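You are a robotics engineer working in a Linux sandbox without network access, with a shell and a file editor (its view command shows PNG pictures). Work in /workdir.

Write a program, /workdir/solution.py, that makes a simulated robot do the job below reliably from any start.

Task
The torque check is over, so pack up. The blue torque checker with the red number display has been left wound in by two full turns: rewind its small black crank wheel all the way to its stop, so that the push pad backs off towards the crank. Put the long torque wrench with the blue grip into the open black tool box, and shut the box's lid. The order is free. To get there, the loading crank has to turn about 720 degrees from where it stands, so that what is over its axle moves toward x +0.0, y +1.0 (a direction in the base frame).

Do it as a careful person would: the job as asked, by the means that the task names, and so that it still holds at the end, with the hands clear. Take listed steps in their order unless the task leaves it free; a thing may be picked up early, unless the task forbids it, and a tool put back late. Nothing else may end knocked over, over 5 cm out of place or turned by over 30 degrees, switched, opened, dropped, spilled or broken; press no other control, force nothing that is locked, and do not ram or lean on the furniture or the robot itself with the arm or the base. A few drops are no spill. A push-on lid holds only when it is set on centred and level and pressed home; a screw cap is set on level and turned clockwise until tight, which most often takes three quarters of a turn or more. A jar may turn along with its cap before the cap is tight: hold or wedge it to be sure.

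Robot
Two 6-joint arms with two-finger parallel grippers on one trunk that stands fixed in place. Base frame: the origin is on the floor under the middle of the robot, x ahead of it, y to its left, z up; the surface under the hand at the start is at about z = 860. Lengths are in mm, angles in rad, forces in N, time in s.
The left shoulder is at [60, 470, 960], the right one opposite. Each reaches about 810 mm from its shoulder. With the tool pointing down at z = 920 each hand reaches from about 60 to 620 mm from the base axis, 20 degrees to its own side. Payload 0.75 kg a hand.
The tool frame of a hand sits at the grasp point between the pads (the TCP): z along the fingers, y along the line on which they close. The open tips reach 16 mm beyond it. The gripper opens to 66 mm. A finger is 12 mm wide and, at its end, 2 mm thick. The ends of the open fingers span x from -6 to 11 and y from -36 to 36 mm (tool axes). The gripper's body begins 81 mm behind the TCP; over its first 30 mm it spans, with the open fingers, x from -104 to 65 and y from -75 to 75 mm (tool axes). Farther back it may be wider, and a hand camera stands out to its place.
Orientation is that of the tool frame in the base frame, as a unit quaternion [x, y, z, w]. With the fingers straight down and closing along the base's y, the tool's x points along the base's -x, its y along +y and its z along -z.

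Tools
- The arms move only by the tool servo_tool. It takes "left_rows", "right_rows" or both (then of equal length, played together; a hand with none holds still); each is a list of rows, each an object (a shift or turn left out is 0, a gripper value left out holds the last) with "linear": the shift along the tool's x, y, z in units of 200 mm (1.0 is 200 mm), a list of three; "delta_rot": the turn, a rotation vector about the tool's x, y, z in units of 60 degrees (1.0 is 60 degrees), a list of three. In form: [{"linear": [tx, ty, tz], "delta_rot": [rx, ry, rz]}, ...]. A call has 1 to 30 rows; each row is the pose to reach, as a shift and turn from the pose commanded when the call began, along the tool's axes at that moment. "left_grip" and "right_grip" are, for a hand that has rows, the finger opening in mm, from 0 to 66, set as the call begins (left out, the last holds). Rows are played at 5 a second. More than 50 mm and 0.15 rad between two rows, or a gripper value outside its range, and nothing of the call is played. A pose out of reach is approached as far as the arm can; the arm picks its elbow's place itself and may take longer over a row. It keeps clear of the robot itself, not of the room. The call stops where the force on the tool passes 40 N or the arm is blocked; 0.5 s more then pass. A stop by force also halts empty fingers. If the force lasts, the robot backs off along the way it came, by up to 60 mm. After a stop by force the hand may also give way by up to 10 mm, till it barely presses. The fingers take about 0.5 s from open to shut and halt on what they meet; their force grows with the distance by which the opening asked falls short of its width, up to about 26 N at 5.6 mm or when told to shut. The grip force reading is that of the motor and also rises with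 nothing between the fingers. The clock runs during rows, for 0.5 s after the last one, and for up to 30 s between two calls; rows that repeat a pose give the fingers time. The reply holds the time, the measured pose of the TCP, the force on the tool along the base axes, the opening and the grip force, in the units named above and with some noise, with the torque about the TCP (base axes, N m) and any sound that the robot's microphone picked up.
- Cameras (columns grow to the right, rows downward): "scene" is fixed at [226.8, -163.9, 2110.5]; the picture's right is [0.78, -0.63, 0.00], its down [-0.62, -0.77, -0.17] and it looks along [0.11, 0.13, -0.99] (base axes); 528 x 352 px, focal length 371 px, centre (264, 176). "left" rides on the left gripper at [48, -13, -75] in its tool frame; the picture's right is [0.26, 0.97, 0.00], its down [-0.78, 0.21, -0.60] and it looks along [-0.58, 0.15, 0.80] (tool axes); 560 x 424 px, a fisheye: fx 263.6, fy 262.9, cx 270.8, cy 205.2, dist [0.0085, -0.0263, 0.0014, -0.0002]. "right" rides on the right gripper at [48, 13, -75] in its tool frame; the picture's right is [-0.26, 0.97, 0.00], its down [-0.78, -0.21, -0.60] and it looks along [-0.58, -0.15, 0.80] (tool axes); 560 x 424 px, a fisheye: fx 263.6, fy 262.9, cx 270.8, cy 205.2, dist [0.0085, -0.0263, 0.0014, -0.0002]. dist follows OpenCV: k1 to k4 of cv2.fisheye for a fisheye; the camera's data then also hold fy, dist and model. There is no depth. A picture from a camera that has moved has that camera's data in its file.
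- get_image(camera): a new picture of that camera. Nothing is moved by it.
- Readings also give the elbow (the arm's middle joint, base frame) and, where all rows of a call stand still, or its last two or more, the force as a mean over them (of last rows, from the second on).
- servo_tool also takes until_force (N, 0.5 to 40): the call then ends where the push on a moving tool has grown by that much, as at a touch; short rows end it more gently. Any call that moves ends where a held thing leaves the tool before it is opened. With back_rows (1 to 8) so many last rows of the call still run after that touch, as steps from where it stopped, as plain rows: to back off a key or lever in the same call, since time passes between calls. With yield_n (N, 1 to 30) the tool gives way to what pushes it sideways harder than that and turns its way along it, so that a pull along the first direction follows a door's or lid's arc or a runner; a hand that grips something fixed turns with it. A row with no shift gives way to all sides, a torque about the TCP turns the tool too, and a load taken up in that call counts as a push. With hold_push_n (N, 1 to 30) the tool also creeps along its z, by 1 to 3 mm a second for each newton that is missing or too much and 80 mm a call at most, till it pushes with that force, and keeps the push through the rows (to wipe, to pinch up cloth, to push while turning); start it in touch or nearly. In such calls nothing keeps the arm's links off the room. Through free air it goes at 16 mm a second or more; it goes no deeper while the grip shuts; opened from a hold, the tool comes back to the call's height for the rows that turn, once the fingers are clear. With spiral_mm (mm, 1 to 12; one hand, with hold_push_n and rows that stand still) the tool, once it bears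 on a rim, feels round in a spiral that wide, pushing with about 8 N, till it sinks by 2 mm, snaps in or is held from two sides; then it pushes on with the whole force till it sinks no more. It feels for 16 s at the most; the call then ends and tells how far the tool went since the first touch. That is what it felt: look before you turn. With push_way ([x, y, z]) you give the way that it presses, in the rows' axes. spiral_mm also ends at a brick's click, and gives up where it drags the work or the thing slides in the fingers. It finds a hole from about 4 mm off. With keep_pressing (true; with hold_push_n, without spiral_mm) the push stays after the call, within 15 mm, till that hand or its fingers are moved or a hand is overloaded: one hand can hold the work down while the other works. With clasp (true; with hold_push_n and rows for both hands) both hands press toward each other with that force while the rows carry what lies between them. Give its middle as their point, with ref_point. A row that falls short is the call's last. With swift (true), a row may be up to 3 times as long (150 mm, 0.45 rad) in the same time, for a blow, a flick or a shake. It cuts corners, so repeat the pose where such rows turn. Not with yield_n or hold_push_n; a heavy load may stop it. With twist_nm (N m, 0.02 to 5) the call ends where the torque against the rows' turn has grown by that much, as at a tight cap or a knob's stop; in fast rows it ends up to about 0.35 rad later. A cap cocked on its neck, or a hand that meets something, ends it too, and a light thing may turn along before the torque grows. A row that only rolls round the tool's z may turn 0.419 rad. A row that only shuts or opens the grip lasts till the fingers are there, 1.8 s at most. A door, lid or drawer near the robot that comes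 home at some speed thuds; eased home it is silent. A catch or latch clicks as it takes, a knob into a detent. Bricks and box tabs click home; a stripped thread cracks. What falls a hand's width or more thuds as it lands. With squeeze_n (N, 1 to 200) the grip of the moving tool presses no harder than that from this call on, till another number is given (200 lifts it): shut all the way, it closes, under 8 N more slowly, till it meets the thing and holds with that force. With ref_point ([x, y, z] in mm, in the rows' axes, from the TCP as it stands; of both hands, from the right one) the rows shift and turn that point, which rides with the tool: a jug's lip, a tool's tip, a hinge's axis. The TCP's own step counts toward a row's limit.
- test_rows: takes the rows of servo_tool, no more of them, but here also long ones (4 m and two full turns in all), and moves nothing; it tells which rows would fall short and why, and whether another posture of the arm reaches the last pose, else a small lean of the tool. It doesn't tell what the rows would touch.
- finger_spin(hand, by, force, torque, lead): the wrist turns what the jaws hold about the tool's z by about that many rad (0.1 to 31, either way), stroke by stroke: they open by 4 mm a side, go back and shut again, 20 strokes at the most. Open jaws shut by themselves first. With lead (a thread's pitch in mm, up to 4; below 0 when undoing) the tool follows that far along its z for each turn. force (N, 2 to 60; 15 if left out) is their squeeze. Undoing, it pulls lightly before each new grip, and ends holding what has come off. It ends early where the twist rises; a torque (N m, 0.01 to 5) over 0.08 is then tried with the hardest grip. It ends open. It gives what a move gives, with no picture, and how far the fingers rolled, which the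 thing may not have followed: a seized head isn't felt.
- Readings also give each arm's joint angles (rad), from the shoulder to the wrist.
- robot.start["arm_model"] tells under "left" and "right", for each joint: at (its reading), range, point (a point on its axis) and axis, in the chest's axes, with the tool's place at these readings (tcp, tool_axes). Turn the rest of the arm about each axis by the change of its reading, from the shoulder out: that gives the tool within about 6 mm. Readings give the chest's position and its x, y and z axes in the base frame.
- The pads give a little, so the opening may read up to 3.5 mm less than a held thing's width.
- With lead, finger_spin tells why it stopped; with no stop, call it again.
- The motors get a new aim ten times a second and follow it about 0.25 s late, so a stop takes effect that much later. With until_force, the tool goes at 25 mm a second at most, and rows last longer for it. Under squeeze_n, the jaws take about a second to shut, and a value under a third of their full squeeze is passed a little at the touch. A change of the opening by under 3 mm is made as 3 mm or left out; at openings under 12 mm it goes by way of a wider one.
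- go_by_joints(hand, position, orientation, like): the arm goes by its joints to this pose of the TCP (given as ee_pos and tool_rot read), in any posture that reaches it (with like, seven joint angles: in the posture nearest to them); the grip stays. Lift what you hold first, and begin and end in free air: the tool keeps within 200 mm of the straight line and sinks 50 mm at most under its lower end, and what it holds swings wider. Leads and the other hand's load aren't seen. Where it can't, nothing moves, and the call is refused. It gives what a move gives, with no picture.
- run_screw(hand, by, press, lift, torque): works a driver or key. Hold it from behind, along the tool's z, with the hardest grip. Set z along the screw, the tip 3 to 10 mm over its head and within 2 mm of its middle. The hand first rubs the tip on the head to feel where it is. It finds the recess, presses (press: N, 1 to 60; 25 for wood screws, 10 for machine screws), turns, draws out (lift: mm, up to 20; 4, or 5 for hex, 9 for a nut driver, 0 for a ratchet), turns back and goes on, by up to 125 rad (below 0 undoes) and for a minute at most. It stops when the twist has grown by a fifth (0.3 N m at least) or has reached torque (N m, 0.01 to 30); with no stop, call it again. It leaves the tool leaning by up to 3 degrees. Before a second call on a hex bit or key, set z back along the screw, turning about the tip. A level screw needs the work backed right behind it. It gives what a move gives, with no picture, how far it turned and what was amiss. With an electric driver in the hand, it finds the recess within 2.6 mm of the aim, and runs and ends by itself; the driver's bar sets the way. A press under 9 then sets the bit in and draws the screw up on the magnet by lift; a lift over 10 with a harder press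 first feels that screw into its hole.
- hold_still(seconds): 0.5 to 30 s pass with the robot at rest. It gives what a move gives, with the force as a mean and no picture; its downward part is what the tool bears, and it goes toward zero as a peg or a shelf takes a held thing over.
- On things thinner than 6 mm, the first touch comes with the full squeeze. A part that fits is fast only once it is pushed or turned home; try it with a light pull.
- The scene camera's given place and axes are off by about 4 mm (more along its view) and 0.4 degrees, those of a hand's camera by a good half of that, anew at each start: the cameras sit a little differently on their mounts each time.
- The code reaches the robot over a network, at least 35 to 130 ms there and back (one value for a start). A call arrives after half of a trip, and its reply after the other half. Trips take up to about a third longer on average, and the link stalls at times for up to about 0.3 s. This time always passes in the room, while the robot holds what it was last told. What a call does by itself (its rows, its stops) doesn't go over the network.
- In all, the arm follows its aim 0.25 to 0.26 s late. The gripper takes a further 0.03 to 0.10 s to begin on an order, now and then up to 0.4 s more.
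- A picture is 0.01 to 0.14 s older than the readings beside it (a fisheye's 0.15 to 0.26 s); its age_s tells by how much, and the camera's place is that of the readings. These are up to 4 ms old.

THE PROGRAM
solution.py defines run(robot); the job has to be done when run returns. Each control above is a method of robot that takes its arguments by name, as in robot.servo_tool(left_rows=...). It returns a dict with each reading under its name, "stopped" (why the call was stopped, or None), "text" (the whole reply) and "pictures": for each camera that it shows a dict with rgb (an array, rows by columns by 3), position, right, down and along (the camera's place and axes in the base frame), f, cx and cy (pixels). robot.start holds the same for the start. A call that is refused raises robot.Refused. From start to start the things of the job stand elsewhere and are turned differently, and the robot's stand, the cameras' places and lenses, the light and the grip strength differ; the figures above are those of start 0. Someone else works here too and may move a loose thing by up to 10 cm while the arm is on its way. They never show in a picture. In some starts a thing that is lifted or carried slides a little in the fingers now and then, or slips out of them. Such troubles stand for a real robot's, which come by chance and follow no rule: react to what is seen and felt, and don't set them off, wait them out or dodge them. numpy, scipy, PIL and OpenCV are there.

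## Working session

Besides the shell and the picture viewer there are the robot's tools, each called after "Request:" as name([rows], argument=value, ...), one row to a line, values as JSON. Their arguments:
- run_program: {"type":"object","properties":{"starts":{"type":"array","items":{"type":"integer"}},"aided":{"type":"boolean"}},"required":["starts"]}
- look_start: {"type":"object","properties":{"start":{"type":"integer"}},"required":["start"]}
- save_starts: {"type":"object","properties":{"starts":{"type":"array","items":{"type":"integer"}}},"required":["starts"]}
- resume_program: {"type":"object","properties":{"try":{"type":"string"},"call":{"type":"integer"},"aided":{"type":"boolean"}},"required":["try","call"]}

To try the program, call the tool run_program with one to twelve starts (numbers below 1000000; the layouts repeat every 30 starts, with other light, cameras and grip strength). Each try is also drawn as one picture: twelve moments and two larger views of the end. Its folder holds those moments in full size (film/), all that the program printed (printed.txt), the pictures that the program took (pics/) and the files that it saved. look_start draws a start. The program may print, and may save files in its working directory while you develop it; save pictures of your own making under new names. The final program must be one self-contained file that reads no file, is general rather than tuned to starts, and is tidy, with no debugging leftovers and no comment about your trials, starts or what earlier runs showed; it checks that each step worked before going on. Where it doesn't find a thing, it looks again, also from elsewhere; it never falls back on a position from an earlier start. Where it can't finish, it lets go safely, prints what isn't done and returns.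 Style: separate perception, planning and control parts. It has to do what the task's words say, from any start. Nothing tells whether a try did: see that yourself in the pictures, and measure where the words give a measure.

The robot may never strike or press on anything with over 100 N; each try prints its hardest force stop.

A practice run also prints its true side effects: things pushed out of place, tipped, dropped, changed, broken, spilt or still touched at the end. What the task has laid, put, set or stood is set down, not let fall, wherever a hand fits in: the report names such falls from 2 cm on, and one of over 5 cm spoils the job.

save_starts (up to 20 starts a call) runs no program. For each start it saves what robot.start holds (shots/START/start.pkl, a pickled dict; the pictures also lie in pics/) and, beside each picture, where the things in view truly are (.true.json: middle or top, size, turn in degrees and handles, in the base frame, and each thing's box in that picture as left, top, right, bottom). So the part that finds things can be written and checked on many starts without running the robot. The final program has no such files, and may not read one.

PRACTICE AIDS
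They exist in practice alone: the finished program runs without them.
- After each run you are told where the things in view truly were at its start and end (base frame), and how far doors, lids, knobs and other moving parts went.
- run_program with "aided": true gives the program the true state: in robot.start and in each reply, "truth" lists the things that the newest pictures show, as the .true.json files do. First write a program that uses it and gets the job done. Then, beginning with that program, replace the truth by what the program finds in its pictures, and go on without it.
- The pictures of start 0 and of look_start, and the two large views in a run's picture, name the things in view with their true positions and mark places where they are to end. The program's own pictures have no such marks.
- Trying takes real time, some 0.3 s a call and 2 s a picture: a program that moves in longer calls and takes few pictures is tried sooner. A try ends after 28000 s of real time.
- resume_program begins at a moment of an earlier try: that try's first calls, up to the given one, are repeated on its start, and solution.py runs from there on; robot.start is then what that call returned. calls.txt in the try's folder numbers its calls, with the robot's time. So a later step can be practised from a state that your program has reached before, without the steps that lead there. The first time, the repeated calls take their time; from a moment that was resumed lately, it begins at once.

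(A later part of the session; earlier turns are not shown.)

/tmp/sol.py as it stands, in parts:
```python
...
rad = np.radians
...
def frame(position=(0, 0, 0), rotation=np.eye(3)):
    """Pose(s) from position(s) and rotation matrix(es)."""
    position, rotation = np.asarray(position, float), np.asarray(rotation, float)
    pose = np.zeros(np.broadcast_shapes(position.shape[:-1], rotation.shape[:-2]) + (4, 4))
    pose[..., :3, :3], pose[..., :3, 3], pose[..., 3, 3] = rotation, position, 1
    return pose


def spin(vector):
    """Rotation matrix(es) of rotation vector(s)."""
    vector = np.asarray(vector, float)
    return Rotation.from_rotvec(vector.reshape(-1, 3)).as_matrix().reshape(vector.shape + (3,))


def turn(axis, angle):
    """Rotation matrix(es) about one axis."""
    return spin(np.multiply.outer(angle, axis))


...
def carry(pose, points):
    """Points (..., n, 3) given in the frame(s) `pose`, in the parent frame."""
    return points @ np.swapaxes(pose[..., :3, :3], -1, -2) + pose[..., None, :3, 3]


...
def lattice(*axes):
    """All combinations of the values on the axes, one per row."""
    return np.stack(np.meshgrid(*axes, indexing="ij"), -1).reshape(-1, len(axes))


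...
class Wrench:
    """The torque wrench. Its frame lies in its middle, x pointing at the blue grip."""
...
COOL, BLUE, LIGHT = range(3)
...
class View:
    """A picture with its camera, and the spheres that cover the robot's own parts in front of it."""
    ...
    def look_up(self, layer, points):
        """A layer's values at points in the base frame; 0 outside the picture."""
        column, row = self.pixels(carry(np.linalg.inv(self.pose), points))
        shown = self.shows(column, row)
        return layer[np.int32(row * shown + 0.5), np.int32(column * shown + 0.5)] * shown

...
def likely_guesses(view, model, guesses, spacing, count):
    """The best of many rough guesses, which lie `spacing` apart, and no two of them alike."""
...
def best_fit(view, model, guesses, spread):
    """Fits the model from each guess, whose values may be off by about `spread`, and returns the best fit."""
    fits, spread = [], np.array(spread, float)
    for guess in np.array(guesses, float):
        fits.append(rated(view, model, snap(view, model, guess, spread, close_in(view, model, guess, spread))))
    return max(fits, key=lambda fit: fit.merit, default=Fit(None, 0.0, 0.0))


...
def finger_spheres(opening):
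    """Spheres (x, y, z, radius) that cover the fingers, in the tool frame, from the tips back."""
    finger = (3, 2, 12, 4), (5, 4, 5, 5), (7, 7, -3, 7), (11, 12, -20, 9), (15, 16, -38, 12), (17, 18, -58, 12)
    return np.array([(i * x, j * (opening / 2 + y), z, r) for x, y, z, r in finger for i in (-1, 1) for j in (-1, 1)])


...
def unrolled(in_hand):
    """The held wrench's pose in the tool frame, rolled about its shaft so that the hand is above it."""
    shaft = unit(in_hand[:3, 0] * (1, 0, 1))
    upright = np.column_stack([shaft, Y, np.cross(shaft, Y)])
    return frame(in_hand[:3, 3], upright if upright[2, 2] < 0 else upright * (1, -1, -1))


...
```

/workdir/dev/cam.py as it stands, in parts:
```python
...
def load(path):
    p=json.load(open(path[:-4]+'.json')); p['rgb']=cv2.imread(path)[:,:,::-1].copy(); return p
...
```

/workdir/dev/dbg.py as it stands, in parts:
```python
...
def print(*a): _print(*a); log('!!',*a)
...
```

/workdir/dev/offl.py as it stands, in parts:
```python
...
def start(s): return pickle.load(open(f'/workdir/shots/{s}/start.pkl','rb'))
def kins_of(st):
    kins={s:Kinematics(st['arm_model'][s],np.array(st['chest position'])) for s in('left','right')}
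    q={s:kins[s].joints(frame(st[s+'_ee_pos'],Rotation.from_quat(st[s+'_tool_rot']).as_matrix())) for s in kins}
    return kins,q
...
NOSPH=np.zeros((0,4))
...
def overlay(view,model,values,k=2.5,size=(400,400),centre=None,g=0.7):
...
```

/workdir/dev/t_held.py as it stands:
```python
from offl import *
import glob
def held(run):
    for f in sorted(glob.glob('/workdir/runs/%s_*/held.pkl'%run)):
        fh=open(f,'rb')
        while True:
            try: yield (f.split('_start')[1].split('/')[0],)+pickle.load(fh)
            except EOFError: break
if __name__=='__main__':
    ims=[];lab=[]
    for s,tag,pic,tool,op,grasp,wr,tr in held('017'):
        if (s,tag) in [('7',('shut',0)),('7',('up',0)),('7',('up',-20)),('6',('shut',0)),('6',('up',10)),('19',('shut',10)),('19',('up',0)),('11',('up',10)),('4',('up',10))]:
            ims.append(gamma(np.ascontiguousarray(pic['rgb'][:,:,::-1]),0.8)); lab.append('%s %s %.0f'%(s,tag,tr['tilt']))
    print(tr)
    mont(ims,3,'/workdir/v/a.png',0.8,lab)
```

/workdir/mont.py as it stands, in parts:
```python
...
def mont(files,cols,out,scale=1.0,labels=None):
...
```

View /workdir/v/a.png

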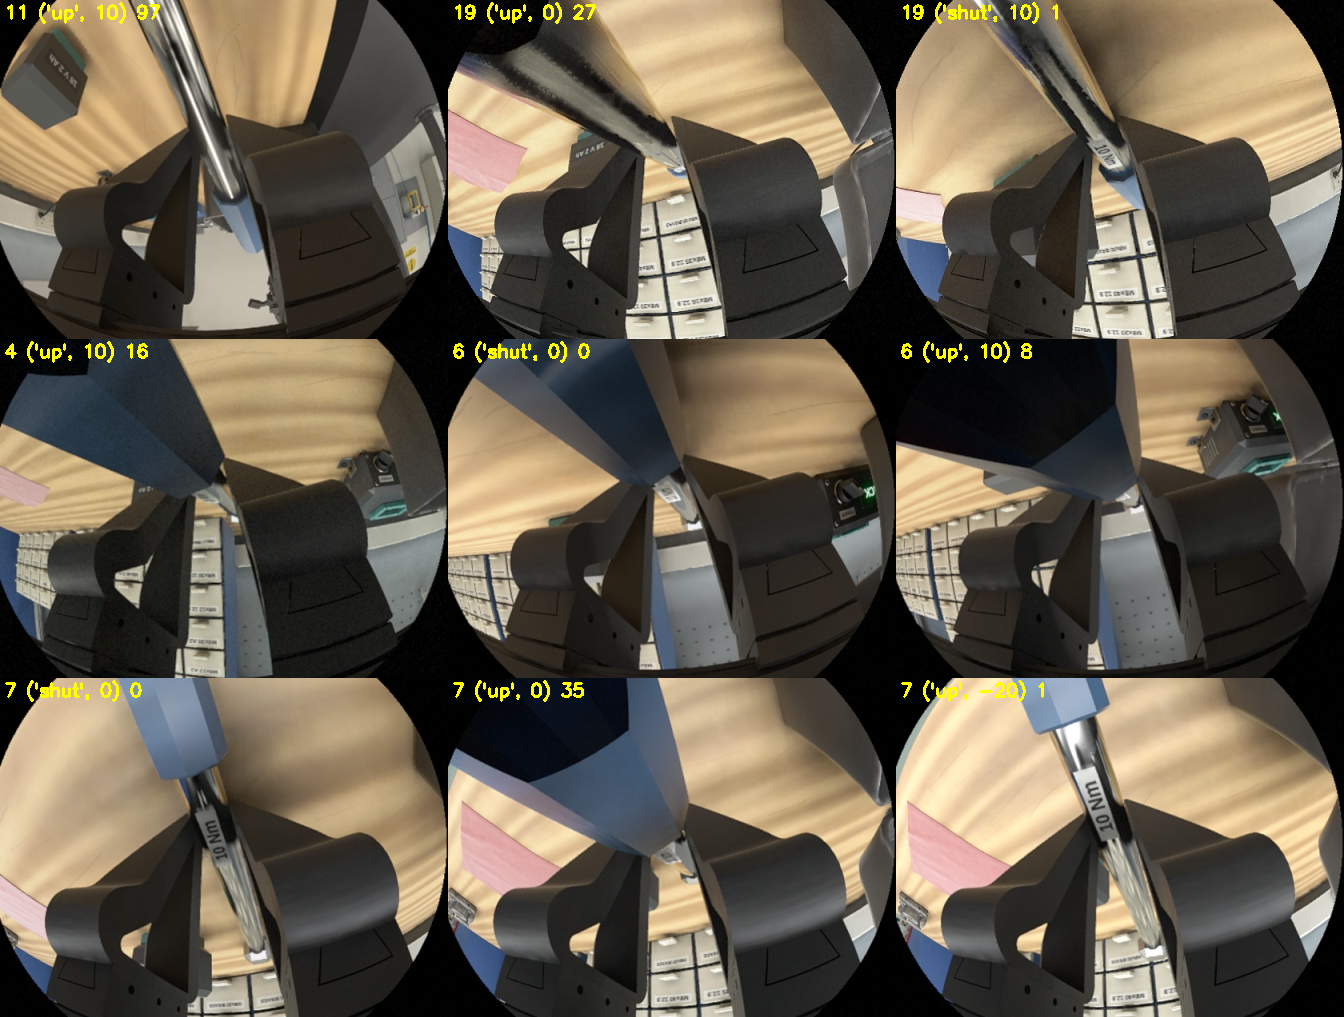

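```bash
cd /workdir && cat > dev/t_held2.py <<'EOF'
from t_held import *
class HeldModel(WrenchModel):
    """Values: slide along the shaft, shifts aside and up, and the pitch about the place of the grasp."""
    def thing(self, values):
        slide, aside, up, pitch = np.moveaxis(values, -1, 0)
        pivot = frame(np.stack([np.full_like(up, Wrench.BALANCE), aside, up], -1), turn(Y, pitch))
        return Wrench(self.base @ pivot @ frame(np.multiply.outer(slide - Wrench.BALANCE, X)))
def fit_held(view,tool,in_hand,pitches):
    model=HeldModel(COOL,base=tool@unrolled(in_hand))
    g=lattice(np.arange(-40,41,5),[0],[0],pitches)
    return model,best_fit(view,model,likely_guesses(view,model,g,(5,1,1,rad(3)),4),(5,1.5,2,0.05))
if __name__=='__main__':
    ims=[];lab=[]
    for s,tag,pic,tool,op,grasp,wr,tr in held('017'):
        if op<10: continue
        f=finger_spheres(op); view=View(pic,np.column_stack([carry(tool,f[:,:3]),f[:,3]]) if sys.argv[1]=='1' else NOSPH); t=time.time()
        model,fit=fit_held(view,tool,np.linalg.inv(grasp),rad(np.arange(-39,40,3)) if tag[0]=='up' else rad([-6,-3,0,3,6]))
        tp=np.degrees(np.arcsin(max(0,tr['foot_top_z'][1]-tr['foot_top_z'][0]-27)/332))
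        v=fit.values; print(s,tag,'x',grasp[[0,2],0].round(1),'slide+off %.0f slide %.0f y%.0f z%.0f pitch %.0f'%(v[0]+tag[1],v[0],v[1],v[2],np.degrees(v[3])),'true %.0f'%tp,'w%.0f q%.2f'%(fit.weight,fit.quality),'%.1fs'%(time.time()-t))
        ims.append(overlay(view,model,v,0.6,(336,255),(280,212),0.8)); lab.append('%s %s%d'%(s,*tag))
    mont(ims[:24],6,'/workdir/v/a.png',0.8,lab[:24]); mont(ims[24:],6,'/workdir/v/b.png',0.8,lab[24:])
EOF
cd dev && python t_held2.py 1
```

```text
11 ('shut', 0) x [ 0.8 -0.5] slide+off 5 slide 5 y3 z-2 pitch -3 true 0 w60 q0.25 0.4s
11 ('shut', 20) x [ 0.8 -0.5] slide+off 0 slide -20 y1 z-5 pitch -3 true 0 w57 q0.20 0.4s
11 ('up', 20) x [ 0.8 -0.5] slide+off -8 slide -28 y4 z-5 pitch -12 true 11 w64 q0.23 0.4s
11 ('shut', -20) x [ 0.8 -0.5] slide+off -65 slide -45 y2 z3 pitch -5 true 0 w61 q0.20 0.4s
11 ('shut', 10) x [-0.8 -0.5] slide+off 30 slide 20 y-3 z-5 pitch 5 true 1 w64 q0.27 0.4s
11 ('up', 10) x [-0.8 -0.5] slide+off 3 slide -7 y-2 z-4 pitch -15 true 19 w53 q0.38 0.4s
19 ('shut', 0) x [-0.9 -0.4] slide+off 10 slide 10 y2 z4 pitch 5 true 0 w56 q0.26 0.4s
19 ('up', 0) x [-0.9 -0.4] slide+off -16 slide -16 y-1 z-3 pitch 24 true 25 w55 q0.26 0.3s
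19 ('shut', 20) x [-0.8 -0.5] slide+off 11 slide -9 y-5 z-9 pitch 2 true 0 w61 q0.24 0.4s
19 ('up', 20) x [-0.8 -0.5] slide+off -5 slide -25 y-2 z-6 pitch -31 true 29 w49 q0.44 0.4s
19 ('shut', -20) x [-0.8 -0.5] slide+off 8 slide 28 y-3 z-6 pitch 2 true 0 w54 q0.28 0.4s
19 ('up', -20) x [-0.8 -0.5] slide+off 3 slide 23 y-4 z-6 pitch 0 true 1 w55 q0.30 0.4s
19 ('shut', 10) x [-0.8 -0.5] slide+off 57 slide 47 y-2 z3 pitch 5 true 0 w61 q0.20 0.4s
19 ('up', 10) x [-0.8 -0.5] slide+off -16 slide -26 y-2 z-2 pitch -30 true 30 w49 q0.41 0.4s
4 ('shut', 0) x [ 0.8 -0.5] slide+off 9 slide 9 y5 z-2 pitch -6 true 0 w62 q0.18 0.4s
4 ('up', 0) x [ 0.8 -0.5] slide+off -2 slide -2 y5 z-5 pitch -2 true 1 w62 q0.18 0.4s
4 ('shut', 20) x [ 0.8 -0.5] slide+off 10 slide -10 y5 z-0 pitch -5 true 0 w64 q0.21 0.4s
4 ('shut', -20) x [ 0.8 -0.5] slide+off -1 slide 19 y5 z-5 pitch -1 true 0 w58 q0.21 0.4s
4 ('shut', 10) x [ 0.8 -0.5] slide+off 10 slide 0 y7 z-0 pitch -5 true 0 w64 q0.21 0.4s
4 ('up', 10) x [ 0.8 -0.5] slide+off -32 slide -42 y1 z1 pitch -13 true 14 w63 q0.12 0.4s
5 ('shut', 0) x [ 0.8 -0.6] slide+off -8 slide -8 y3 z-4 pitch -1 true 0 w66 q0.29 0.4s
5 ('up', 0) x [ 0.8 -0.6] slide+off -6 slide -6 y2 z-3 pitch -0 true 0 w63 q0.30 0.4s
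5 ('shut', -20) x [ 0.8 -0.6] slide+off -11 slide 9 y1 z-2 pitch 3 true 0 w62 q0.25 0.4s
5 ('up', -20) x [ 0.8 -0.6] slide+off -8 slide 12 y1 z-2 pitch 2 true 0 w63 q0.27 0.4s
5 ('shut', 10) x [ 0.8 -0.6] slide+off -17 slide -27 y4 z-7 pitch -2 true 0 w65 q0.27 0.4s
5 ('up', 10) x [ 0.8 -0.6] slide+off -5 slide -15 y-0 z1 pitch -10 true 13 w58 q0.14 0.4s
6 ('shut', 0) x [ 0.8 -0.6] slide+off -9 slide -9 y-1 z-1 pitch 2 true 0 w59 q0.26 0.4s
6 ('up', 0) x [ 0.8 -0.6] slide+off -7 slide -7 y-1 z-2 pitch -1 true 1 w61 q0.25 0.4s
6 ('shut', 20) x [ 0.8 -0.6] slide+off -17 slide -37 y2 z-6 pitch 2 true 0 w62 q0.28 0.4s
6 ('up', 20) x [ 0.8 -0.6] slide+off -16 slide -36 y3 z-8 pitch -3 true 0 w65 q0.34 0.4s
6 ('shut', -20) x [ 0.8 -0.6] slide+off -17 slide 3 y-0 z-3 pitch 2 true 0 w57 q0.22 0.4s
6 ('up', -20) x [ 0.8 -0.6] slide+off -11 slide 9 y-1 z-1 pitch 1 true 1 w60 q0.20 0.4s
6 ('shut', 10) x [ 0.8 -0.6] slide+off -18 slide -28 y1 z-6 pitch 3 true 0 w61 q0.27 0.4s
6 ('up', 10) x [ 0.8 -0.6] slide+off -15 slide -25 y1 z-1 pitch -36 true 8 w70 q0.06 0.4s
7 ('shut', 0) x [ 1.  -0.1] slide+off -14 slide -14 y0 z2 pitch 0 true 0 w60 q0.44 0.4s
7 ('up', 0) x [ 1.  -0.1] slide+off -2 slide -2 y1 z3 pitch -33 true 34 w62 q0.20 0.4s
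7 ('shut', 20) x [ 1.  -0.1] slide+off -13 slide -33 y-0 z3 pitch 0 true 0 w63 q0.40 0.4s
7 ('up', 20) x [ 1.  -0.1] slide+off -13 slide -33 y-0 z4 pitch 2 true 1 w64 q0.39 0.4s
7 ('shut', -20) x [ 1.  -0.1] slide+off -18 slide 2 y2 z-3 pitch -3 true 0 w58 q0.34 0.4s
7 ('up', -20) x [ 1.  -0.1] slide+off -19 slide 1 y2 z-2 pitch 1 true 1 w58 q0.38 0.4s
7 ('shut', 10) x [-1.   0.1] slide+off -8 slide -18 y-2 z-3 pitch 0 true 0 w51 q0.53 0.4s
7 ('up', 10) x [-1.   0.1] slide+off 9 slide -1 y-2 z-0 pitch -21 true 23 w49 q0.34 0.4s
```

```bash
cd /workdir && cat > dev/t_held3.py <<'EOF'
from t_held import *
def droop(view,wrench,slides,dbg=False):
    red,_,blue=np.moveaxis(cv2.blur(view.picture['rgb'],(3,3)).astype(float),-1,0)
    is_blue=(blue>1.3*red+4)
    evidence=np.where(is_blue,1.0,np.where(red>70,-1.0,-0.2))
    eye=view.pose[:3,3]
    rays=spin(lattice(np.arange(-0.8,0.8,0.012),np.arange(-0.7,0.7,0.02),[0]))[...,2]@view.pose[:3,:3].T
    seen=view.look_up(evidence,eye+rays)
    best=[]
    for pitch in rad(np.arange(-40,41,1)):
        pose=wrench.pose@frame(Wrench.BALANCE*X,turn(Y,pitch))
        o=(eye-pose[:3,3])@pose[:3,:3]; d=rays@pose[:3,:3]
        n=(d[:,1:]**2).sum(1); t=-(d[:,1:]@o[1:])/n
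        room_=(12.5**2-((o[1:]+t[:,None]*d[:,1:])**2).sum(1))/n
        ok=(room_>0)&(t>0); x=o[0]+t[ok]*d[ok,0]+Wrench.BALANCE; h=np.sqrt(room_[ok])*np.abs(d[ok,0])
        for s in slides:
            hit=(x+h>57+s)&(x-h<164+s); best.append((seen[ok][hit].sum(),np.degrees(pitch),s,hit.sum()))
    return max(best),evidence
if __name__=='__main__':
    err={'11':3,'19':-8,'4':3,'5':-9,'6':-13,'7':-15}
    ims=[];lab=[]
    for s,tag,pic,tool,op,grasp,wr,tr in held('017'):
        if op<10: continue
        view=View(pic,NOSPH); t=time.time(); w=Wrench(tool@unrolled(np.linalg.inv(grasp)))
        b,ev=droop(view,w,np.arange(-50,51,2)); b2,_=droop(view,w,[err[s]-tag[1]])
        tp=np.degrees(np.arcsin(max(0,tr['foot_top_z'][1]-tr['foot_top_z'][0]-27)/332))
        print(s,tag,grasp[[0,2],0].round(1),'true %.0f'%tp,'| pitch %.0f slide+off %.0f  %.0f/%d'%(b[1],b[2]+tag[1],b[0],b[3]),'| pitch %.0f %.0f/%d'%(b2[1],b2[0],b2[3]),'%.1fs'%(time.time()-t))
        ims.append(cv2.cvtColor(np.uint8(ev*120+128),cv2.COLOR_GRAY2BGR)); lab.append('%s %s%d'%(s,*tag))
    mont(ims[::2],6,'/workdir/v/a.png',0.4,lab[::2])
EOF
cd dev && python t_held3.py
```

```text
11 ('shut', 0) [ 0.8 -0.5] true 0 | pitch 4 slide+off 0  655/1058 | pitch 4 613/977 0.2s
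11 ('shut', 20) [ 0.8 -0.5] true 0 | pitch 1 slide+off 6  648/1481 | pitch 1 639/1521 0.2s
11 ('up', 20) [ 0.8 -0.5] true 11 | pitch -9 slide+off 26  679/1734 | pitch -9 646/2008 0.2s
11 ('shut', -20) [ 0.8 -0.5] true 0 | pitch 3 slide+off -2  331/435 | pitch -3 249/494 0.2s
11 ('shut', 10) [-0.8 -0.5] true 1 | pitch 4 slide+off 60  21/77 | pitch 4 -13/162 0.2s
11 ('up', 10) [-0.8 -0.5] true 19 | pitch -7 slide+off 60  14/96 | pitch 34 -50/119 0.2s
19 ('shut', 0) [-0.9 -0.4] true 0 | pitch 40 slide+off 50  -14/58 | pitch 40 -59/122 0.2s
19 ('up', 0) [-0.9 -0.4] true 25 | pitch 40 slide+off 50  -20/56 | pitch 40 -64/121 0.2s
19 ('shut', 20) [-0.8 -0.5] true 0 | pitch 10 slide+off 58  23/78 | pitch 8 -32/208 0.2s
19 ('up', 20) [-0.8 -0.5] true 29 | pitch -26 slide+off 14  169/280 | pitch -29 110/412 0.2s
19 ('shut', -20) [-0.8 -0.5] true 0 | pitch 33 slide+off 30  -14/58 | pitch 34 -32/91 0.2s
19 ('up', -20) [-0.8 -0.5] true 1 | pitch 31 slide+off 30  -20/57 | pitch 31 -42/89 0.2s
19 ('shut', 10) [-0.8 -0.5] true 0 | pitch 9 slide+off 60  11/72 | pitch 9 -47/173 0.2s
19 ('up', 10) [-0.8 -0.5] true 30 | pitch -26 slide+off 6  136/273 | pitch -28 113/348 0.2s
4 ('shut', 0) [ 0.8 -0.5] true 0 | pitch -3 slide+off 6  679/1355 | pitch -2 669/1365 0.2s
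4 ('up', 0) [ 0.8 -0.5] true 1 | pitch -3 slide+off 8  702/1297 | pitch -3 656/1430 0.2s
4 ('shut', 20) [ 0.8 -0.5] true 0 | pitch -3 slide+off 10  741/1661 | pitch -2 720/1682 0.2s
4 ('shut', -20) [ 0.8 -0.5] true 0 | pitch -3 slide+off 4  377/515 | pitch -2 389/513 0.2s
4 ('shut', 10) [ 0.8 -0.5] true 0 | pitch -2 slide+off 6  785/1507 | pitch -2 769/1558 0.2s
4 ('up', 10) [ 0.8 -0.5] true 14 | pitch -12 slide+off 28  725/1788 | pitch -12 599/2211 0.2s
5 ('shut', 0) [ 0.8 -0.6] true 0 | pitch 6 slide+off -10  939/1594 | pitch 6 941/1578 0.2s
5 ('up', 0) [ 0.8 -0.6] true 0 | pitch 3 slide+off -2  874/1644 | pitch 5 853/1622 0.2s
5 ('shut', -20) [ 0.8 -0.6] true 0 | pitch 7 slide+off -14  803/1224 | pitch 4 784/1284 0.2s
5 ('up', -20) [ 0.8 -0.6] true 0 | pitch 4 slide+off -8  888/1231 | pitch 4 881/1266 0.2s
5 ('shut', 10) [ 0.8 -0.6] true 0 | pitch 4 slide+off -4  920/1749 | pitch 4 906/1791 0.2s
5 ('up', 10) [ 0.8 -0.6] true 13 | pitch 25 slide+off 8  49/633 | pitch 39 -5/715 0.2s
6 ('shut', 0) [ 0.8 -0.6] true 0 | pitch 8 slide+off -14  853/1541 | pitch 8 850/1529 0.2s
6 ('up', 0) [ 0.8 -0.6] true 1 | pitch 6 slide+off -12  987/1610 | pitch 6 986/1625 0.2s
6 ('shut', 20) [ 0.8 -0.6] true 0 | pitch 10 slide+off -6  794/1539 | pitch 15 783/1403 0.2s
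6 ('up', 20) [ 0.8 -0.6] true 0 | pitch 6 slide+off 0  1109/1706 | pitch 6 1064/1790 0.2s
6 ('shut', -20) [ 0.8 -0.6] true 0 | pitch 9 slide+off -22  829/1296 | pitch 3 783/1492 0.2s
6 ('up', -20) [ 0.8 -0.6] true 1 | pitch 7 slide+off -18  812/1329 | pitch 3 783/1491 0.2s
6 ('shut', 10) [ 0.8 -0.6] true 0 | pitch 10 slide+off -10  834/1506 | pitch 12 825/1442 0.2s
6 ('up', 10) [ 0.8 -0.6] true 8 | pitch 40 slide+off -12  56/759 | pitch 40 56/774 0.2s
7 ('shut', 0) [ 1.  -0.1] true 0 | pitch -1 slide+off -14  614/748 | pitch -1 617/769 0.2s
7 ('up', 0) [ 1.  -0.1] true 34 | pitch -35 slide+off 0  1719/1976 | pitch -35 1678/2106 0.2s
7 ('shut', 20) [ 1.  -0.1] true 0 | pitch -1 slide+off -16  900/1089 | pitch -1 897/1078 0.2s
7 ('up', 20) [ 1.  -0.1] true 1 | pitch 0 slide+off -18  848/1075 | pitch 0 843/1039 0.2s
7 ('shut', -20) [ 1.  -0.1] true 0 | pitch -4 slide+off -16  307/396 | pitch -7 291/428 0.2s
7 ('up', -20) [ 1.  -0.1] true 1 | pitch -1 slide+off -18  197/393 | pitch -7 179/424 0.2s
7 ('shut', 10) [-1.   0.1] true 0 | pitch 0 slide+off 0  273/394 | pitch -1 247/490 0.2s
7 ('up', 10) [-1.   0.1] true 23 | pitch -33 slide+off -10  262/663 | pitch -33 247/722 0.2s
```

View /workdir/v/a.png

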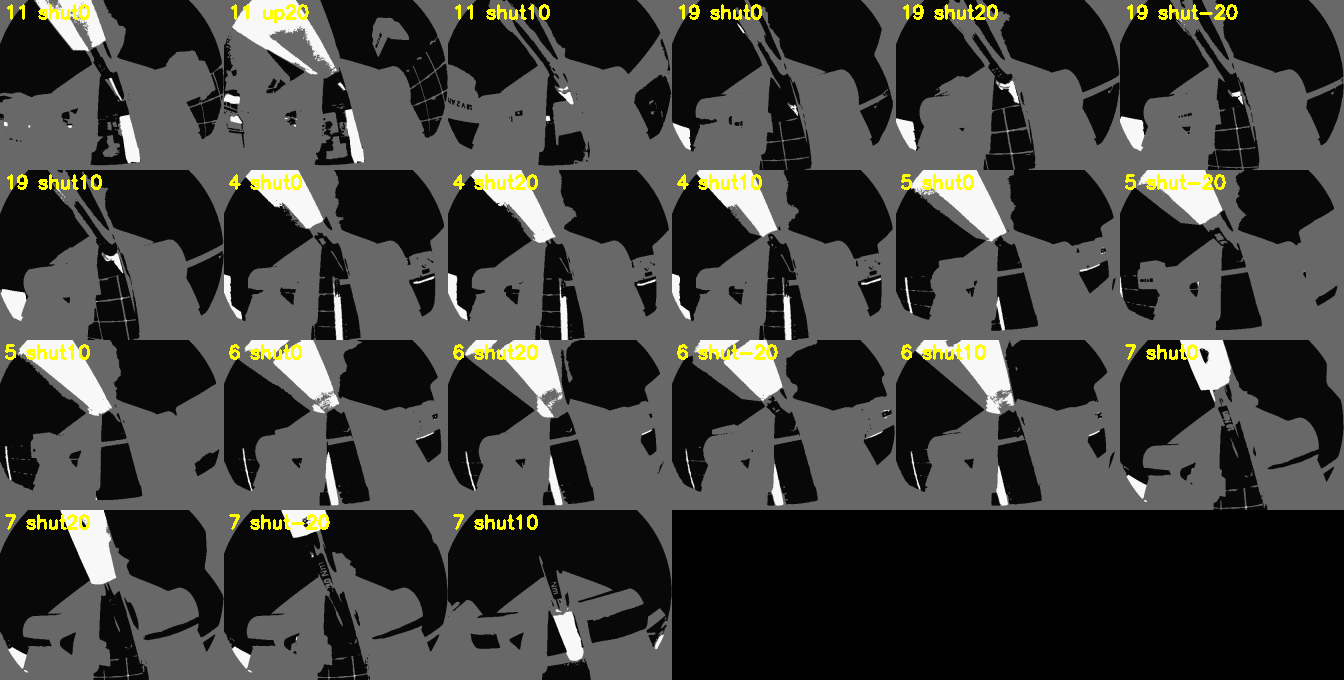

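```bash
cd /workdir && cat > dev/t_lag.py <<'EOF'
from offl import *
import glob
def lags(f):
    fh=open(f,'rb')
    while True:
        try: yield pickle.load(fh)
        except EOFError: break
if __name__=='__main__':
  np.set_printoptions(precision=0,suppress=True)
  for f in sorted(glob.glob('/workdir/runs/%s_*/lags.pkl'%sys.argv[1])):
    D=[d for d in lags(f) if d[2] and d[1][-1]=='follow']
    for side in('left','right'):
        E=np.array([d[5]-d[6] for d in D if d[0]==side]); S=np.array([d[7] for d in D if d[0]==side])
        M=np.array([d[4][-1]-d[3] for d in D if d[0]==side]); err=np.array([np.linalg.norm(kins_of(start(0))[0][side].pose(d[4][-1])[:3,3]-d[9][:3,3]) for d in D if d[0]==side])
        if not len(E): continue
        s=''
        for j in range(6):
            p=E[(S[:,j]>0.99)&(M[:,j]>0.02),j]*1000; m=E[(S[:,j]<-0.99)&(M[:,j]<-0.02),j]*1000
            s+=' | %3.0f±%.0f %3.0f±%.0f'%(p.mean(),p.std(),m.mean(),m.std()) if len(p) and len(m) else ' | -'
        print(f.split('/')[3][4:],side[0],s,'err %.1f max %.0f'%(err.mean(),err.max()))
EOF
cd dev && python t_lag.py 017
```

```text
start11 l  |  -2±2  -6±3 |   9±3 -19±5 |   7±5 -12±5 |   4±4  -3±5 |  10±5   2±6 |   8±5  -4±4 err 2.1 max 4
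start11 r  |   6±3  12±5 |  11±6 -17±8 |   5±4 -13±5 |  -2±5  -6±5 |   6±6  -5±5 |   7±4   1±6 err 2.3 max 7
start19 l  |   2±1  -3±1 |  10±3 -25±5 |   7±5  -7±2 |   2±3  -5±4 |  12±3   2±5 |  10±4  -1±5 err 2.4 max 4
start19 r  |   2±2  -4±3 |   5±3 -28±12 |   7±2 -11±2 |   8±3  -2±5 |   3±5 -11±3 |   3±5  -8±4 err 2.7 max 9
start4 l  |   2±1  -3±1 |  -1±4 -36±6 |  14±5  -3±4 |   1±4  -8±4 |   3±4  -9±5 |   9±3  -3±3 err 2.6 max 7
start4 r  |   6±3  -0±5 |  10±5 -21±9 |   7±2 -13±3 |   2±5  -5±8 |   6±5  -7±4 |   6±8  -2±4 err 2.5 max 7
start5 l  |   2±2  -2±2 |   3±2 -36±6 |  13±5  -4±3 |  -2±1  -4±2 |   2±4  -7±3 |   8±3  -3±2 err 3.0 max 6
start5 r  |   4±1 -11±4 |   4±4 -32±14 |   9±3 -12±2 |  10±6  -4±9 |   2±7 -12±4 |   8±10 -11±7 err 3.8 max 14
start6 l  |   2±2  -3±2 |   4±2 -33±4 |  10±2  -8±4 |   3±3  -5±3 |   3±3  -7±3 |   5±3  -5±3 err 2.1 max 4
start6 r  |   2±2  -6±3 |   3±4 -31±15 |   6±4 -12±5 |   9±6  -0±9 |   2±5 -13±4 |   3±9  -9±6 err 4.2 max 12
start7 l  |   1±2  -2±3 |   7±2 -30±4 |  10±3  -9±3 |   0±3  -3±3 |   4±3  -8±4 |   5±4  -5±3 err 2.6 max 7
start7 r  |   1±2  -4±4 |   7±4 -27±10 |  11±4 -10±4 |   0±2  -0±2 |   4±4 -10±3 |   4±2  -5±5 err 2.7 max 7
```

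```bash
cd /workdir; wc -l src/*.py; cat mk.sh; cat src/a_geometry.py src/b_things.py
```

```text
   92 src/a_geometry.py
  110 src/b_things.py
  239 src/c_perception.py
  123 src/cc_models.py
  138 src/cd_finders.py
  181 src/d_planning.py
  184 src/e_plan_jobs.py
  138 src/g_arm.py
  355 src/h_task.py
 1560 total
#!/bin/bash
# usage: mk.sh [experiment files...]   builds /tmp/sol.py and solution.py
cd /workdir; cat $(LC_ALL=C ls src/*.py) > /tmp/sol.py
if [ $# -gt 0 ]; then cat /tmp/sol.py dev/dbg.py "$@" > solution.py; fi
"""Packs up a torque checking bench: wrench into the tool box, lid shut, crank wound back.

Lengths are in mm and angles in rad, in the robot's base frame. Poses are 4x4 matrices.
"""
from dataclasses import dataclass, replace

import cv2
import numpy as np
from scipy.spatial.transform import Rotation

rad = np.radians
X, Y, Z = np.eye(3)


class Trouble(Exception):
    """A step did not work."""


# ======================================================================================
# Geometry
# ======================================================================================

def unit(v):
    v = np.asarray(v, float)
    return v / np.maximum(np.linalg.norm(v, axis=-1, keepdims=True), 1e-9)


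def wrap(angle):
    return (angle + np.pi) % (2 * np.pi) - np.pi


def frame(position=(0, 0, 0), rotation=np.eye(3)):
    """Pose(s) from position(s) and rotation matrix(es)."""
    position, rotation = np.asarray(position, float), np.asarray(rotation, float)
    pose = np.zeros(np.broadcast_shapes(position.shape[:-1], rotation.shape[:-2]) + (4, 4))
    pose[..., :3, :3], pose[..., :3, 3], pose[..., 3, 3] = rotation, position, 1
    return pose


def spin(vector):
    """Rotation matrix(es) of rotation vector(s)."""
    vector = np.asarray(vector, float)
    return Rotation.from_rotvec(vector.reshape(-1, 3)).as_matrix().reshape(vector.shape + (3,))


def turn(axis, angle):
    """Rotation matrix(es) about one axis."""
    return spin(np.multiply.outer(angle, axis))


def rotation_vector(rotation):
    return Rotation.from_matrix(rotation).as_rotvec()


def carry(pose, points):
    """Points (..., n, 3) given in the frame(s) `pose`, in the parent frame."""
    return points @ np.swapaxes(pose[..., :3, :3], -1, -2) + pose[..., None, :3, 3]


def shifted(pose, offset):
    return frame(pose[..., :3, 3] + offset, pose[..., :3, :3])


def flat_pose(x, y, z, yaw):
    return frame(np.stack(np.broadcast_arrays(x, y, z), -1), turn(Z, yaw))


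def heading(pose):
    return np.arctan2(pose[..., 1, 0], pose[..., 0, 0])


def pose_line(start, end, step, step_turn=0.08):
    """Evenly spaced poses after `start`, up to and including `end`."""
    shift = end[:3, 3] - start[:3, 3]
    swing = rotation_vector(end[:3, :3] @ start[:3, :3].T)
    count = int(max(1, np.ceil(np.linalg.norm(shift) / step), np.ceil(np.linalg.norm(swing) / step_turn)))
    part = np.arange(1, count + 1)[:, None] / count
    return frame(start[:3, 3] + part * shift, spin(part * swing) @ start[:3, :3])


def pose_way(corners, step, step_turn=0.08):
    """Closely spaced poses through the corners, from the first to the last."""
    legs = [pose_line(start, end, step, step_turn) for start, end in zip(corners, corners[1:])]
    return np.concatenate([corners[:1], *legs])


def lattice(*axes):
    """All combinations of the values on the axes, one per row."""
    return np.stack(np.meshgrid(*axes, indexing="ij"), -1).reshape(-1, len(axes))


POINTING_DOWN = np.column_stack([-X, Y, -Z])
# ======================================================================================
# The things of the job: their shapes and where they stand
# ======================================================================================

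BENCH = 860.0


def blocks(pose, *extents):
    """Solid blocks given by their (x0, x1, y0, y1, z0, z1) in a frame, as (pose, half size) pairs."""
    spans = np.array(extents, float).reshape(-1, 3, 2)
    return [(pose @ frame(span.mean(1)), (span[:, 1] - span[:, 0]) / 2) for span in spans]


@dataclass(frozen=True)
class Box:
    """The tool box. Its frame lies on the bench under its middle, y pointing at the hinge.

    The lid's frame lies on the hinge; the shut lid reaches out along -y and rises along z.
    """
    pose: np.ndarray
    lid: float

    HALF_LENGTH, HALF_WIDTH, RIM, FLOOR = 198.0, 102.0, 123.0, 4.0
    FLOOR_HALF_LENGTH, FLOOR_HALF_WIDTH = 188.5, 92.5
    HINGE = np.array([0.0, 106.0, 124.0])
    LID_FRONT, LID_TOP = -209.0, 52.0
    WIDE_OPEN, FALLS_FROM, ON_CATCH = rad([105, 70, 2.2])
    BODY_SOLIDS = 5

    @property
    def is_open(self):
        return self.lid > self.ON_CATCH

    def lid_pose(self, angle=None):
        return self.pose @ frame(self.HINGE, turn(-X, self.lid if angle is None else angle))

    def solids(self):
        a, b, h, front, top = self.HALF_LENGTH, self.HALF_WIDTH, self.RIM, self.LID_FRONT, self.LID_TOP
        body = blocks(self.pose, (-a - 3, a + 3, -b - 5, -b + 3, 0, h), (-a - 3, a + 3, b - 3, b + 3, 0, h),
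                      (-a - 3, -a + 3, -b, b, 0, h), (a - 3, a + 3, -b, b, 0, h), (-a, a, -b, b, 0, self.FLOOR))
        lid = blocks(self.lid_pose(), (-a, a, front, 0, top - 4, top), (-a, a, front - 4, front + 3, -6, top - 6),
                     (-a - 3, -a + 3, front, 0, 0, top), (a - 3, a + 3, front, 0, 0, top),
                     (-a, a, -6, 0, 0, top), (-80, 80, -122, -92, top, top + 35))
        return body + lid

    def holds(self, points):
        """Tells for each point whether it lies within the walls."""
        return (np.abs(carry(np.linalg.inv(self.pose), points)[..., :2]) < (self.HALF_LENGTH, self.HALF_WIDTH)).all(-1)


@dataclass(frozen=True)
class Wrench:
    """The torque wrench. Its frame lies in its middle, x pointing at the blue grip."""
    pose: np.ndarray

    HALF_LENGTH, RADIUS, SHAFT_RADIUS, GRIP_FROM, HEAD_TO = 166.0, 13.0, 8.0, 57.0, -138.0
    BALANCE = 11.0

    def ends(self):
        return carry(self.pose, np.outer([-1, 1], X) * self.HALF_LENGTH)

    def solids(self):
        a, r = self.HALF_LENGTH, self.RADIUS
        return blocks(self.pose, (-a, a, -r, r, -r, r))


@dataclass(frozen=True)
class Checker:
    """The torque checker. Its frame lies on the crank's axle, x pointing along it into the checker.

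    The crank's angle counts from the peg being on top, in the sense that winds the pad back.
    """
    pose: np.ndarray

    THROW, PEG_RADIUS, PEG_SPAN = 35.0, 8.0, (-68.0, -16.0)
    WHEEL_RADIUS, WHEEL_SPAN = 43.4, (-16.0, -5.3)
    PLATE = (39.0, 234.0, -116.0, 375.0, -53.0, -16.7)
    BEARING = (49.0, 77.5, -24.7, 24.7, -16.7, 13.0)
    ANVIL = (126.0, 149.4, -24.7, 24.7, -16.7, 13.0)
    DISPLAY = (175.0, 240.0, 55.0, 285.0, -25.0, 95.0)
    RAILS, RAIL_RADIUS = ((83.4, -6.0), (129.6, -6.0)), 3.1
    AXLE_HEIGHT = 55.0

    @classmethod
    def peg(cls, angle, x):
        """Point(s) on the peg's axis, in the checker's frame."""
        return np.stack(np.broadcast_arrays(x, cls.THROW * np.sin(angle), cls.THROW * np.cos(angle)), -1)

    def solids(self, with_crank=True):
        r = self.WHEEL_RADIUS
        crank = [(self.PEG_SPAN[0], 55, -r, r, -r, r)] if with_crank else []
        return blocks(self.pose, self.PLATE, (49, 160, -45, 345, -25, 25), self.DISPLAY, *crank)

    def surroundings(self):
        """The walls and cabinets behind and beside it."""
        return blocks(self.pose, (275, 2000, -2000, 2000, -500, 2000), (-2000, 2000, 520, 2000, -500, 2000))


BENCH_SOLIDS = blocks(np.eye(4), (-2000, 2000, -2000, 2000, 0, BENCH))


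def solids_of(*things):
    """The solids of those things whose place is known."""
    return [solid for thing in things if thing is not None for solid in thing.solids()]


def moved(before, after):
    """Tells whether two sightings of a thing differ by more than the cameras' errors."""
    return (np.linalg.norm(after.pose[:3, 3] - before.pose[:3, 3]) > 10
            or abs(wrap(heading(after.pose) - heading(before.pose))) > rad(4))
```

```bash
cd /workdir; cat src/g_arm.py
```

```text
# ======================================================================================
# Control
# ======================================================================================

class Arm:
    """Drives one arm. The soft joints trail their command, so each command leads by that lag."""
    LAG = np.array([0.004, 0.016, 0.010, 0.006, 0.006, 0.005])
    ROWS_PER_CALL = 30
    STRETCHED = 1.0

    def __init__(self, robot, side):
        self.robot, self.side = robot, side
        self.kin = Kinematics(robot.start["arm_model"][side], np.array(robot.start["chest position"]))
        self.reading = robot.start
        self.home = self.commanded = self.pose
        self.sense = np.zeros(6)
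        self.bias = np.array([0, -0.006, 0, 0, 0, 0])
        self.clicks, self.haste = 0, 1.0

    @property
    def pose(self):
        rotation = Rotation.from_quat(self.reading[self.side + "_tool_rot"]).as_matrix()
        return frame(self.reading[self.side + "_ee_pos"], rotation)

    @property
    def joints(self):
        return self.kin.joints(self.pose)

    @property
    def opening(self):
        return self.reading[self.side + "_opening"]

    def short_of(self, goal):
        return goal[:3, 3] - self.pose[:3, 3]

    def _play(self, commands, **options):
        """Sends commanded poses as rows. Returns False if the robot stopped the move."""
        for first in range(0, len(commands), self.ROWS_PER_CALL):
            part = commands[first:first + self.ROWS_PER_CALL]
            rows = [{"linear": (step[:3, 3] / 200).tolist(),
                     "delta_rot": (rotation_vector(step[:3, :3]) / rad(60)).tolist()}
                    for step in np.linalg.inv(self.commanded) @ np.array(part)]
            self.reading = self.robot.servo_tool(**{self.side + "_rows": rows}, **options)
            self.clicks += "click" in self.reading["text"]
            self.commanded = part[-1]
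            if self.reading["stopped"]:
                self.commanded, self.sense = self.pose, np.zeros(6)
                return False
        return True

    def attempt(self, poses):
        """Takes the tool through the poses, one row each. Returns False if the robot stopped it."""
        before, commands = self.joints, [self.commanded]
        for q in self.kin.joints(np.array(poses)):
            self.sense = np.clip(self.sense + (q - before) / 0.004, -1, 1)
            before = q
            for command in self.paced(commands[-1], q + self.LAG * self.sense + self.bias):
                commands += list(pose_line(commands[-1], command, 45, 0.14))
        return self._play(commands[1:])

    def paced(self, start, goal):
        """Poses from a start pose to goal joints. At long reach the joints' drag reads as a force, so it goes slowly."""
        q = self.kin.joints(start)
        pace = self.haste * np.interp(self.kin.elbow_bend(np.array([q, goal])).min(), (0.95, 1.35), (0.016, 0.08))
        return self.kin.pose(np.linspace(q, goal, 2 + int(np.abs(goal - q)[1:3].max() / pace))[1:])

    def follow(self, poses):
        """Takes the tool through free air. At long reach friction alone reads as a force, so it goes on after a stop."""
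        poses, stalls = np.array(poses), 0
        while True:
            before = self.pose
            if self.attempt(poses):
                return
            stalls += np.linalg.norm(self.short_of(before)) < 3
            by_friction = "force" in self.reading["stopped"] and self.kin.elbow_bend(self.joints) < self.STRETCHED
            if stalls > 3 or not by_friction:
                raise Trouble(f"the {self.side} arm was stopped: {self.reading['stopped']}")
            poses, self.haste = self.rest_of(poses), max(0.3, 0.6 * self.haste)

    def rest_of(self, poses):
        """The poses of a way that still lie ahead of the arm."""
        nearest = np.argmin(np.abs((self.kin.joints(poses) - self.joints) * SWAY).sum(1))
        return poses[min(nearest + 1, len(poses) - 1):]

    def back_out(self, way):
        """Goes back along a way, from as far as the tool has got."""
        self.follow(self.rest_of(way[::-1]))

    def move(self, goal, step=20):
        self.follow(pose_line(self.pose, goal, step))

    def settle(self, goal, step=20, within=3):
        """Moves straight to a goal in free air and corrects what the joints fall short."""
        for _ in range(3):
            if np.linalg.norm(self.short_of(goal)) < within:
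                break
            self.move(goal, step)
            if np.linalg.norm(self.short_of(goal)) > 20:
                raise Trouble(f"the {self.side} arm is held back")
            self.bias = np.clip(self.bias + 0.6 * (self.kin.joints(goal) - self.joints), -0.04, 0.04)

    def travel(self, goal, hand, solids):
        """Goes to a goal by a way that keeps clear of the solids."""
        self.follow(self.kin.pose(plan_route(self.kin, self.joints, self.kin.joints(goal), hand, solids)))
        self.settle(goal, within=7)

    def drive(self, path, piece=12, most_lead=20):
        """Drives a load along a closely spaced path, leading as far as it takes. Returns False if the load resists."""
        places, here, lead = path[:, :3, 3], 0, 0.0
        for _ in range(len(path) // 3 + 4):
            goal = min(here + piece, len(path) - 1)
            way = unit(places[goal] - places[here])
            went = self.attempt(shifted(path[np.linspace(here, goal, 4).astype(int)[1:]], lead * way))
            reached = np.argmin(np.linalg.norm(places - self.pose[:3, 3], axis=1))
            if reached > len(path) - 4:
                return True
            if not went or (lead == most_lead and reached < here + 2):
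                break
            here, lead = reached, np.clip(lead + 0.7 * self.short_of(path[goal]) @ way, 0, most_lead)
        return False

    def touch_down(self, start, reach):
        """Lowers the tool from `start` in small steps until it stops following, and lets it rest there."""
        for depth in np.arange(4, reach + 1, 4):
            goal, before = shifted(start, -depth * Z), self.pose
            if self.attempt([goal]) and self.short_of(before)[2] < 1.7 and self.short_of(goal)[2] < -3:
                break
        self.relax()

    def relax(self):
        """Stops pressing: commands the pose that the tool has."""
        self.sense = np.zeros(6)
        self.attempt([self.pose])

    def grip(self, opening, squeeze=200):
        self._play([self.commanded] * 4, **{self.side + "_grip": opening, "squeeze_n": squeeze})
```

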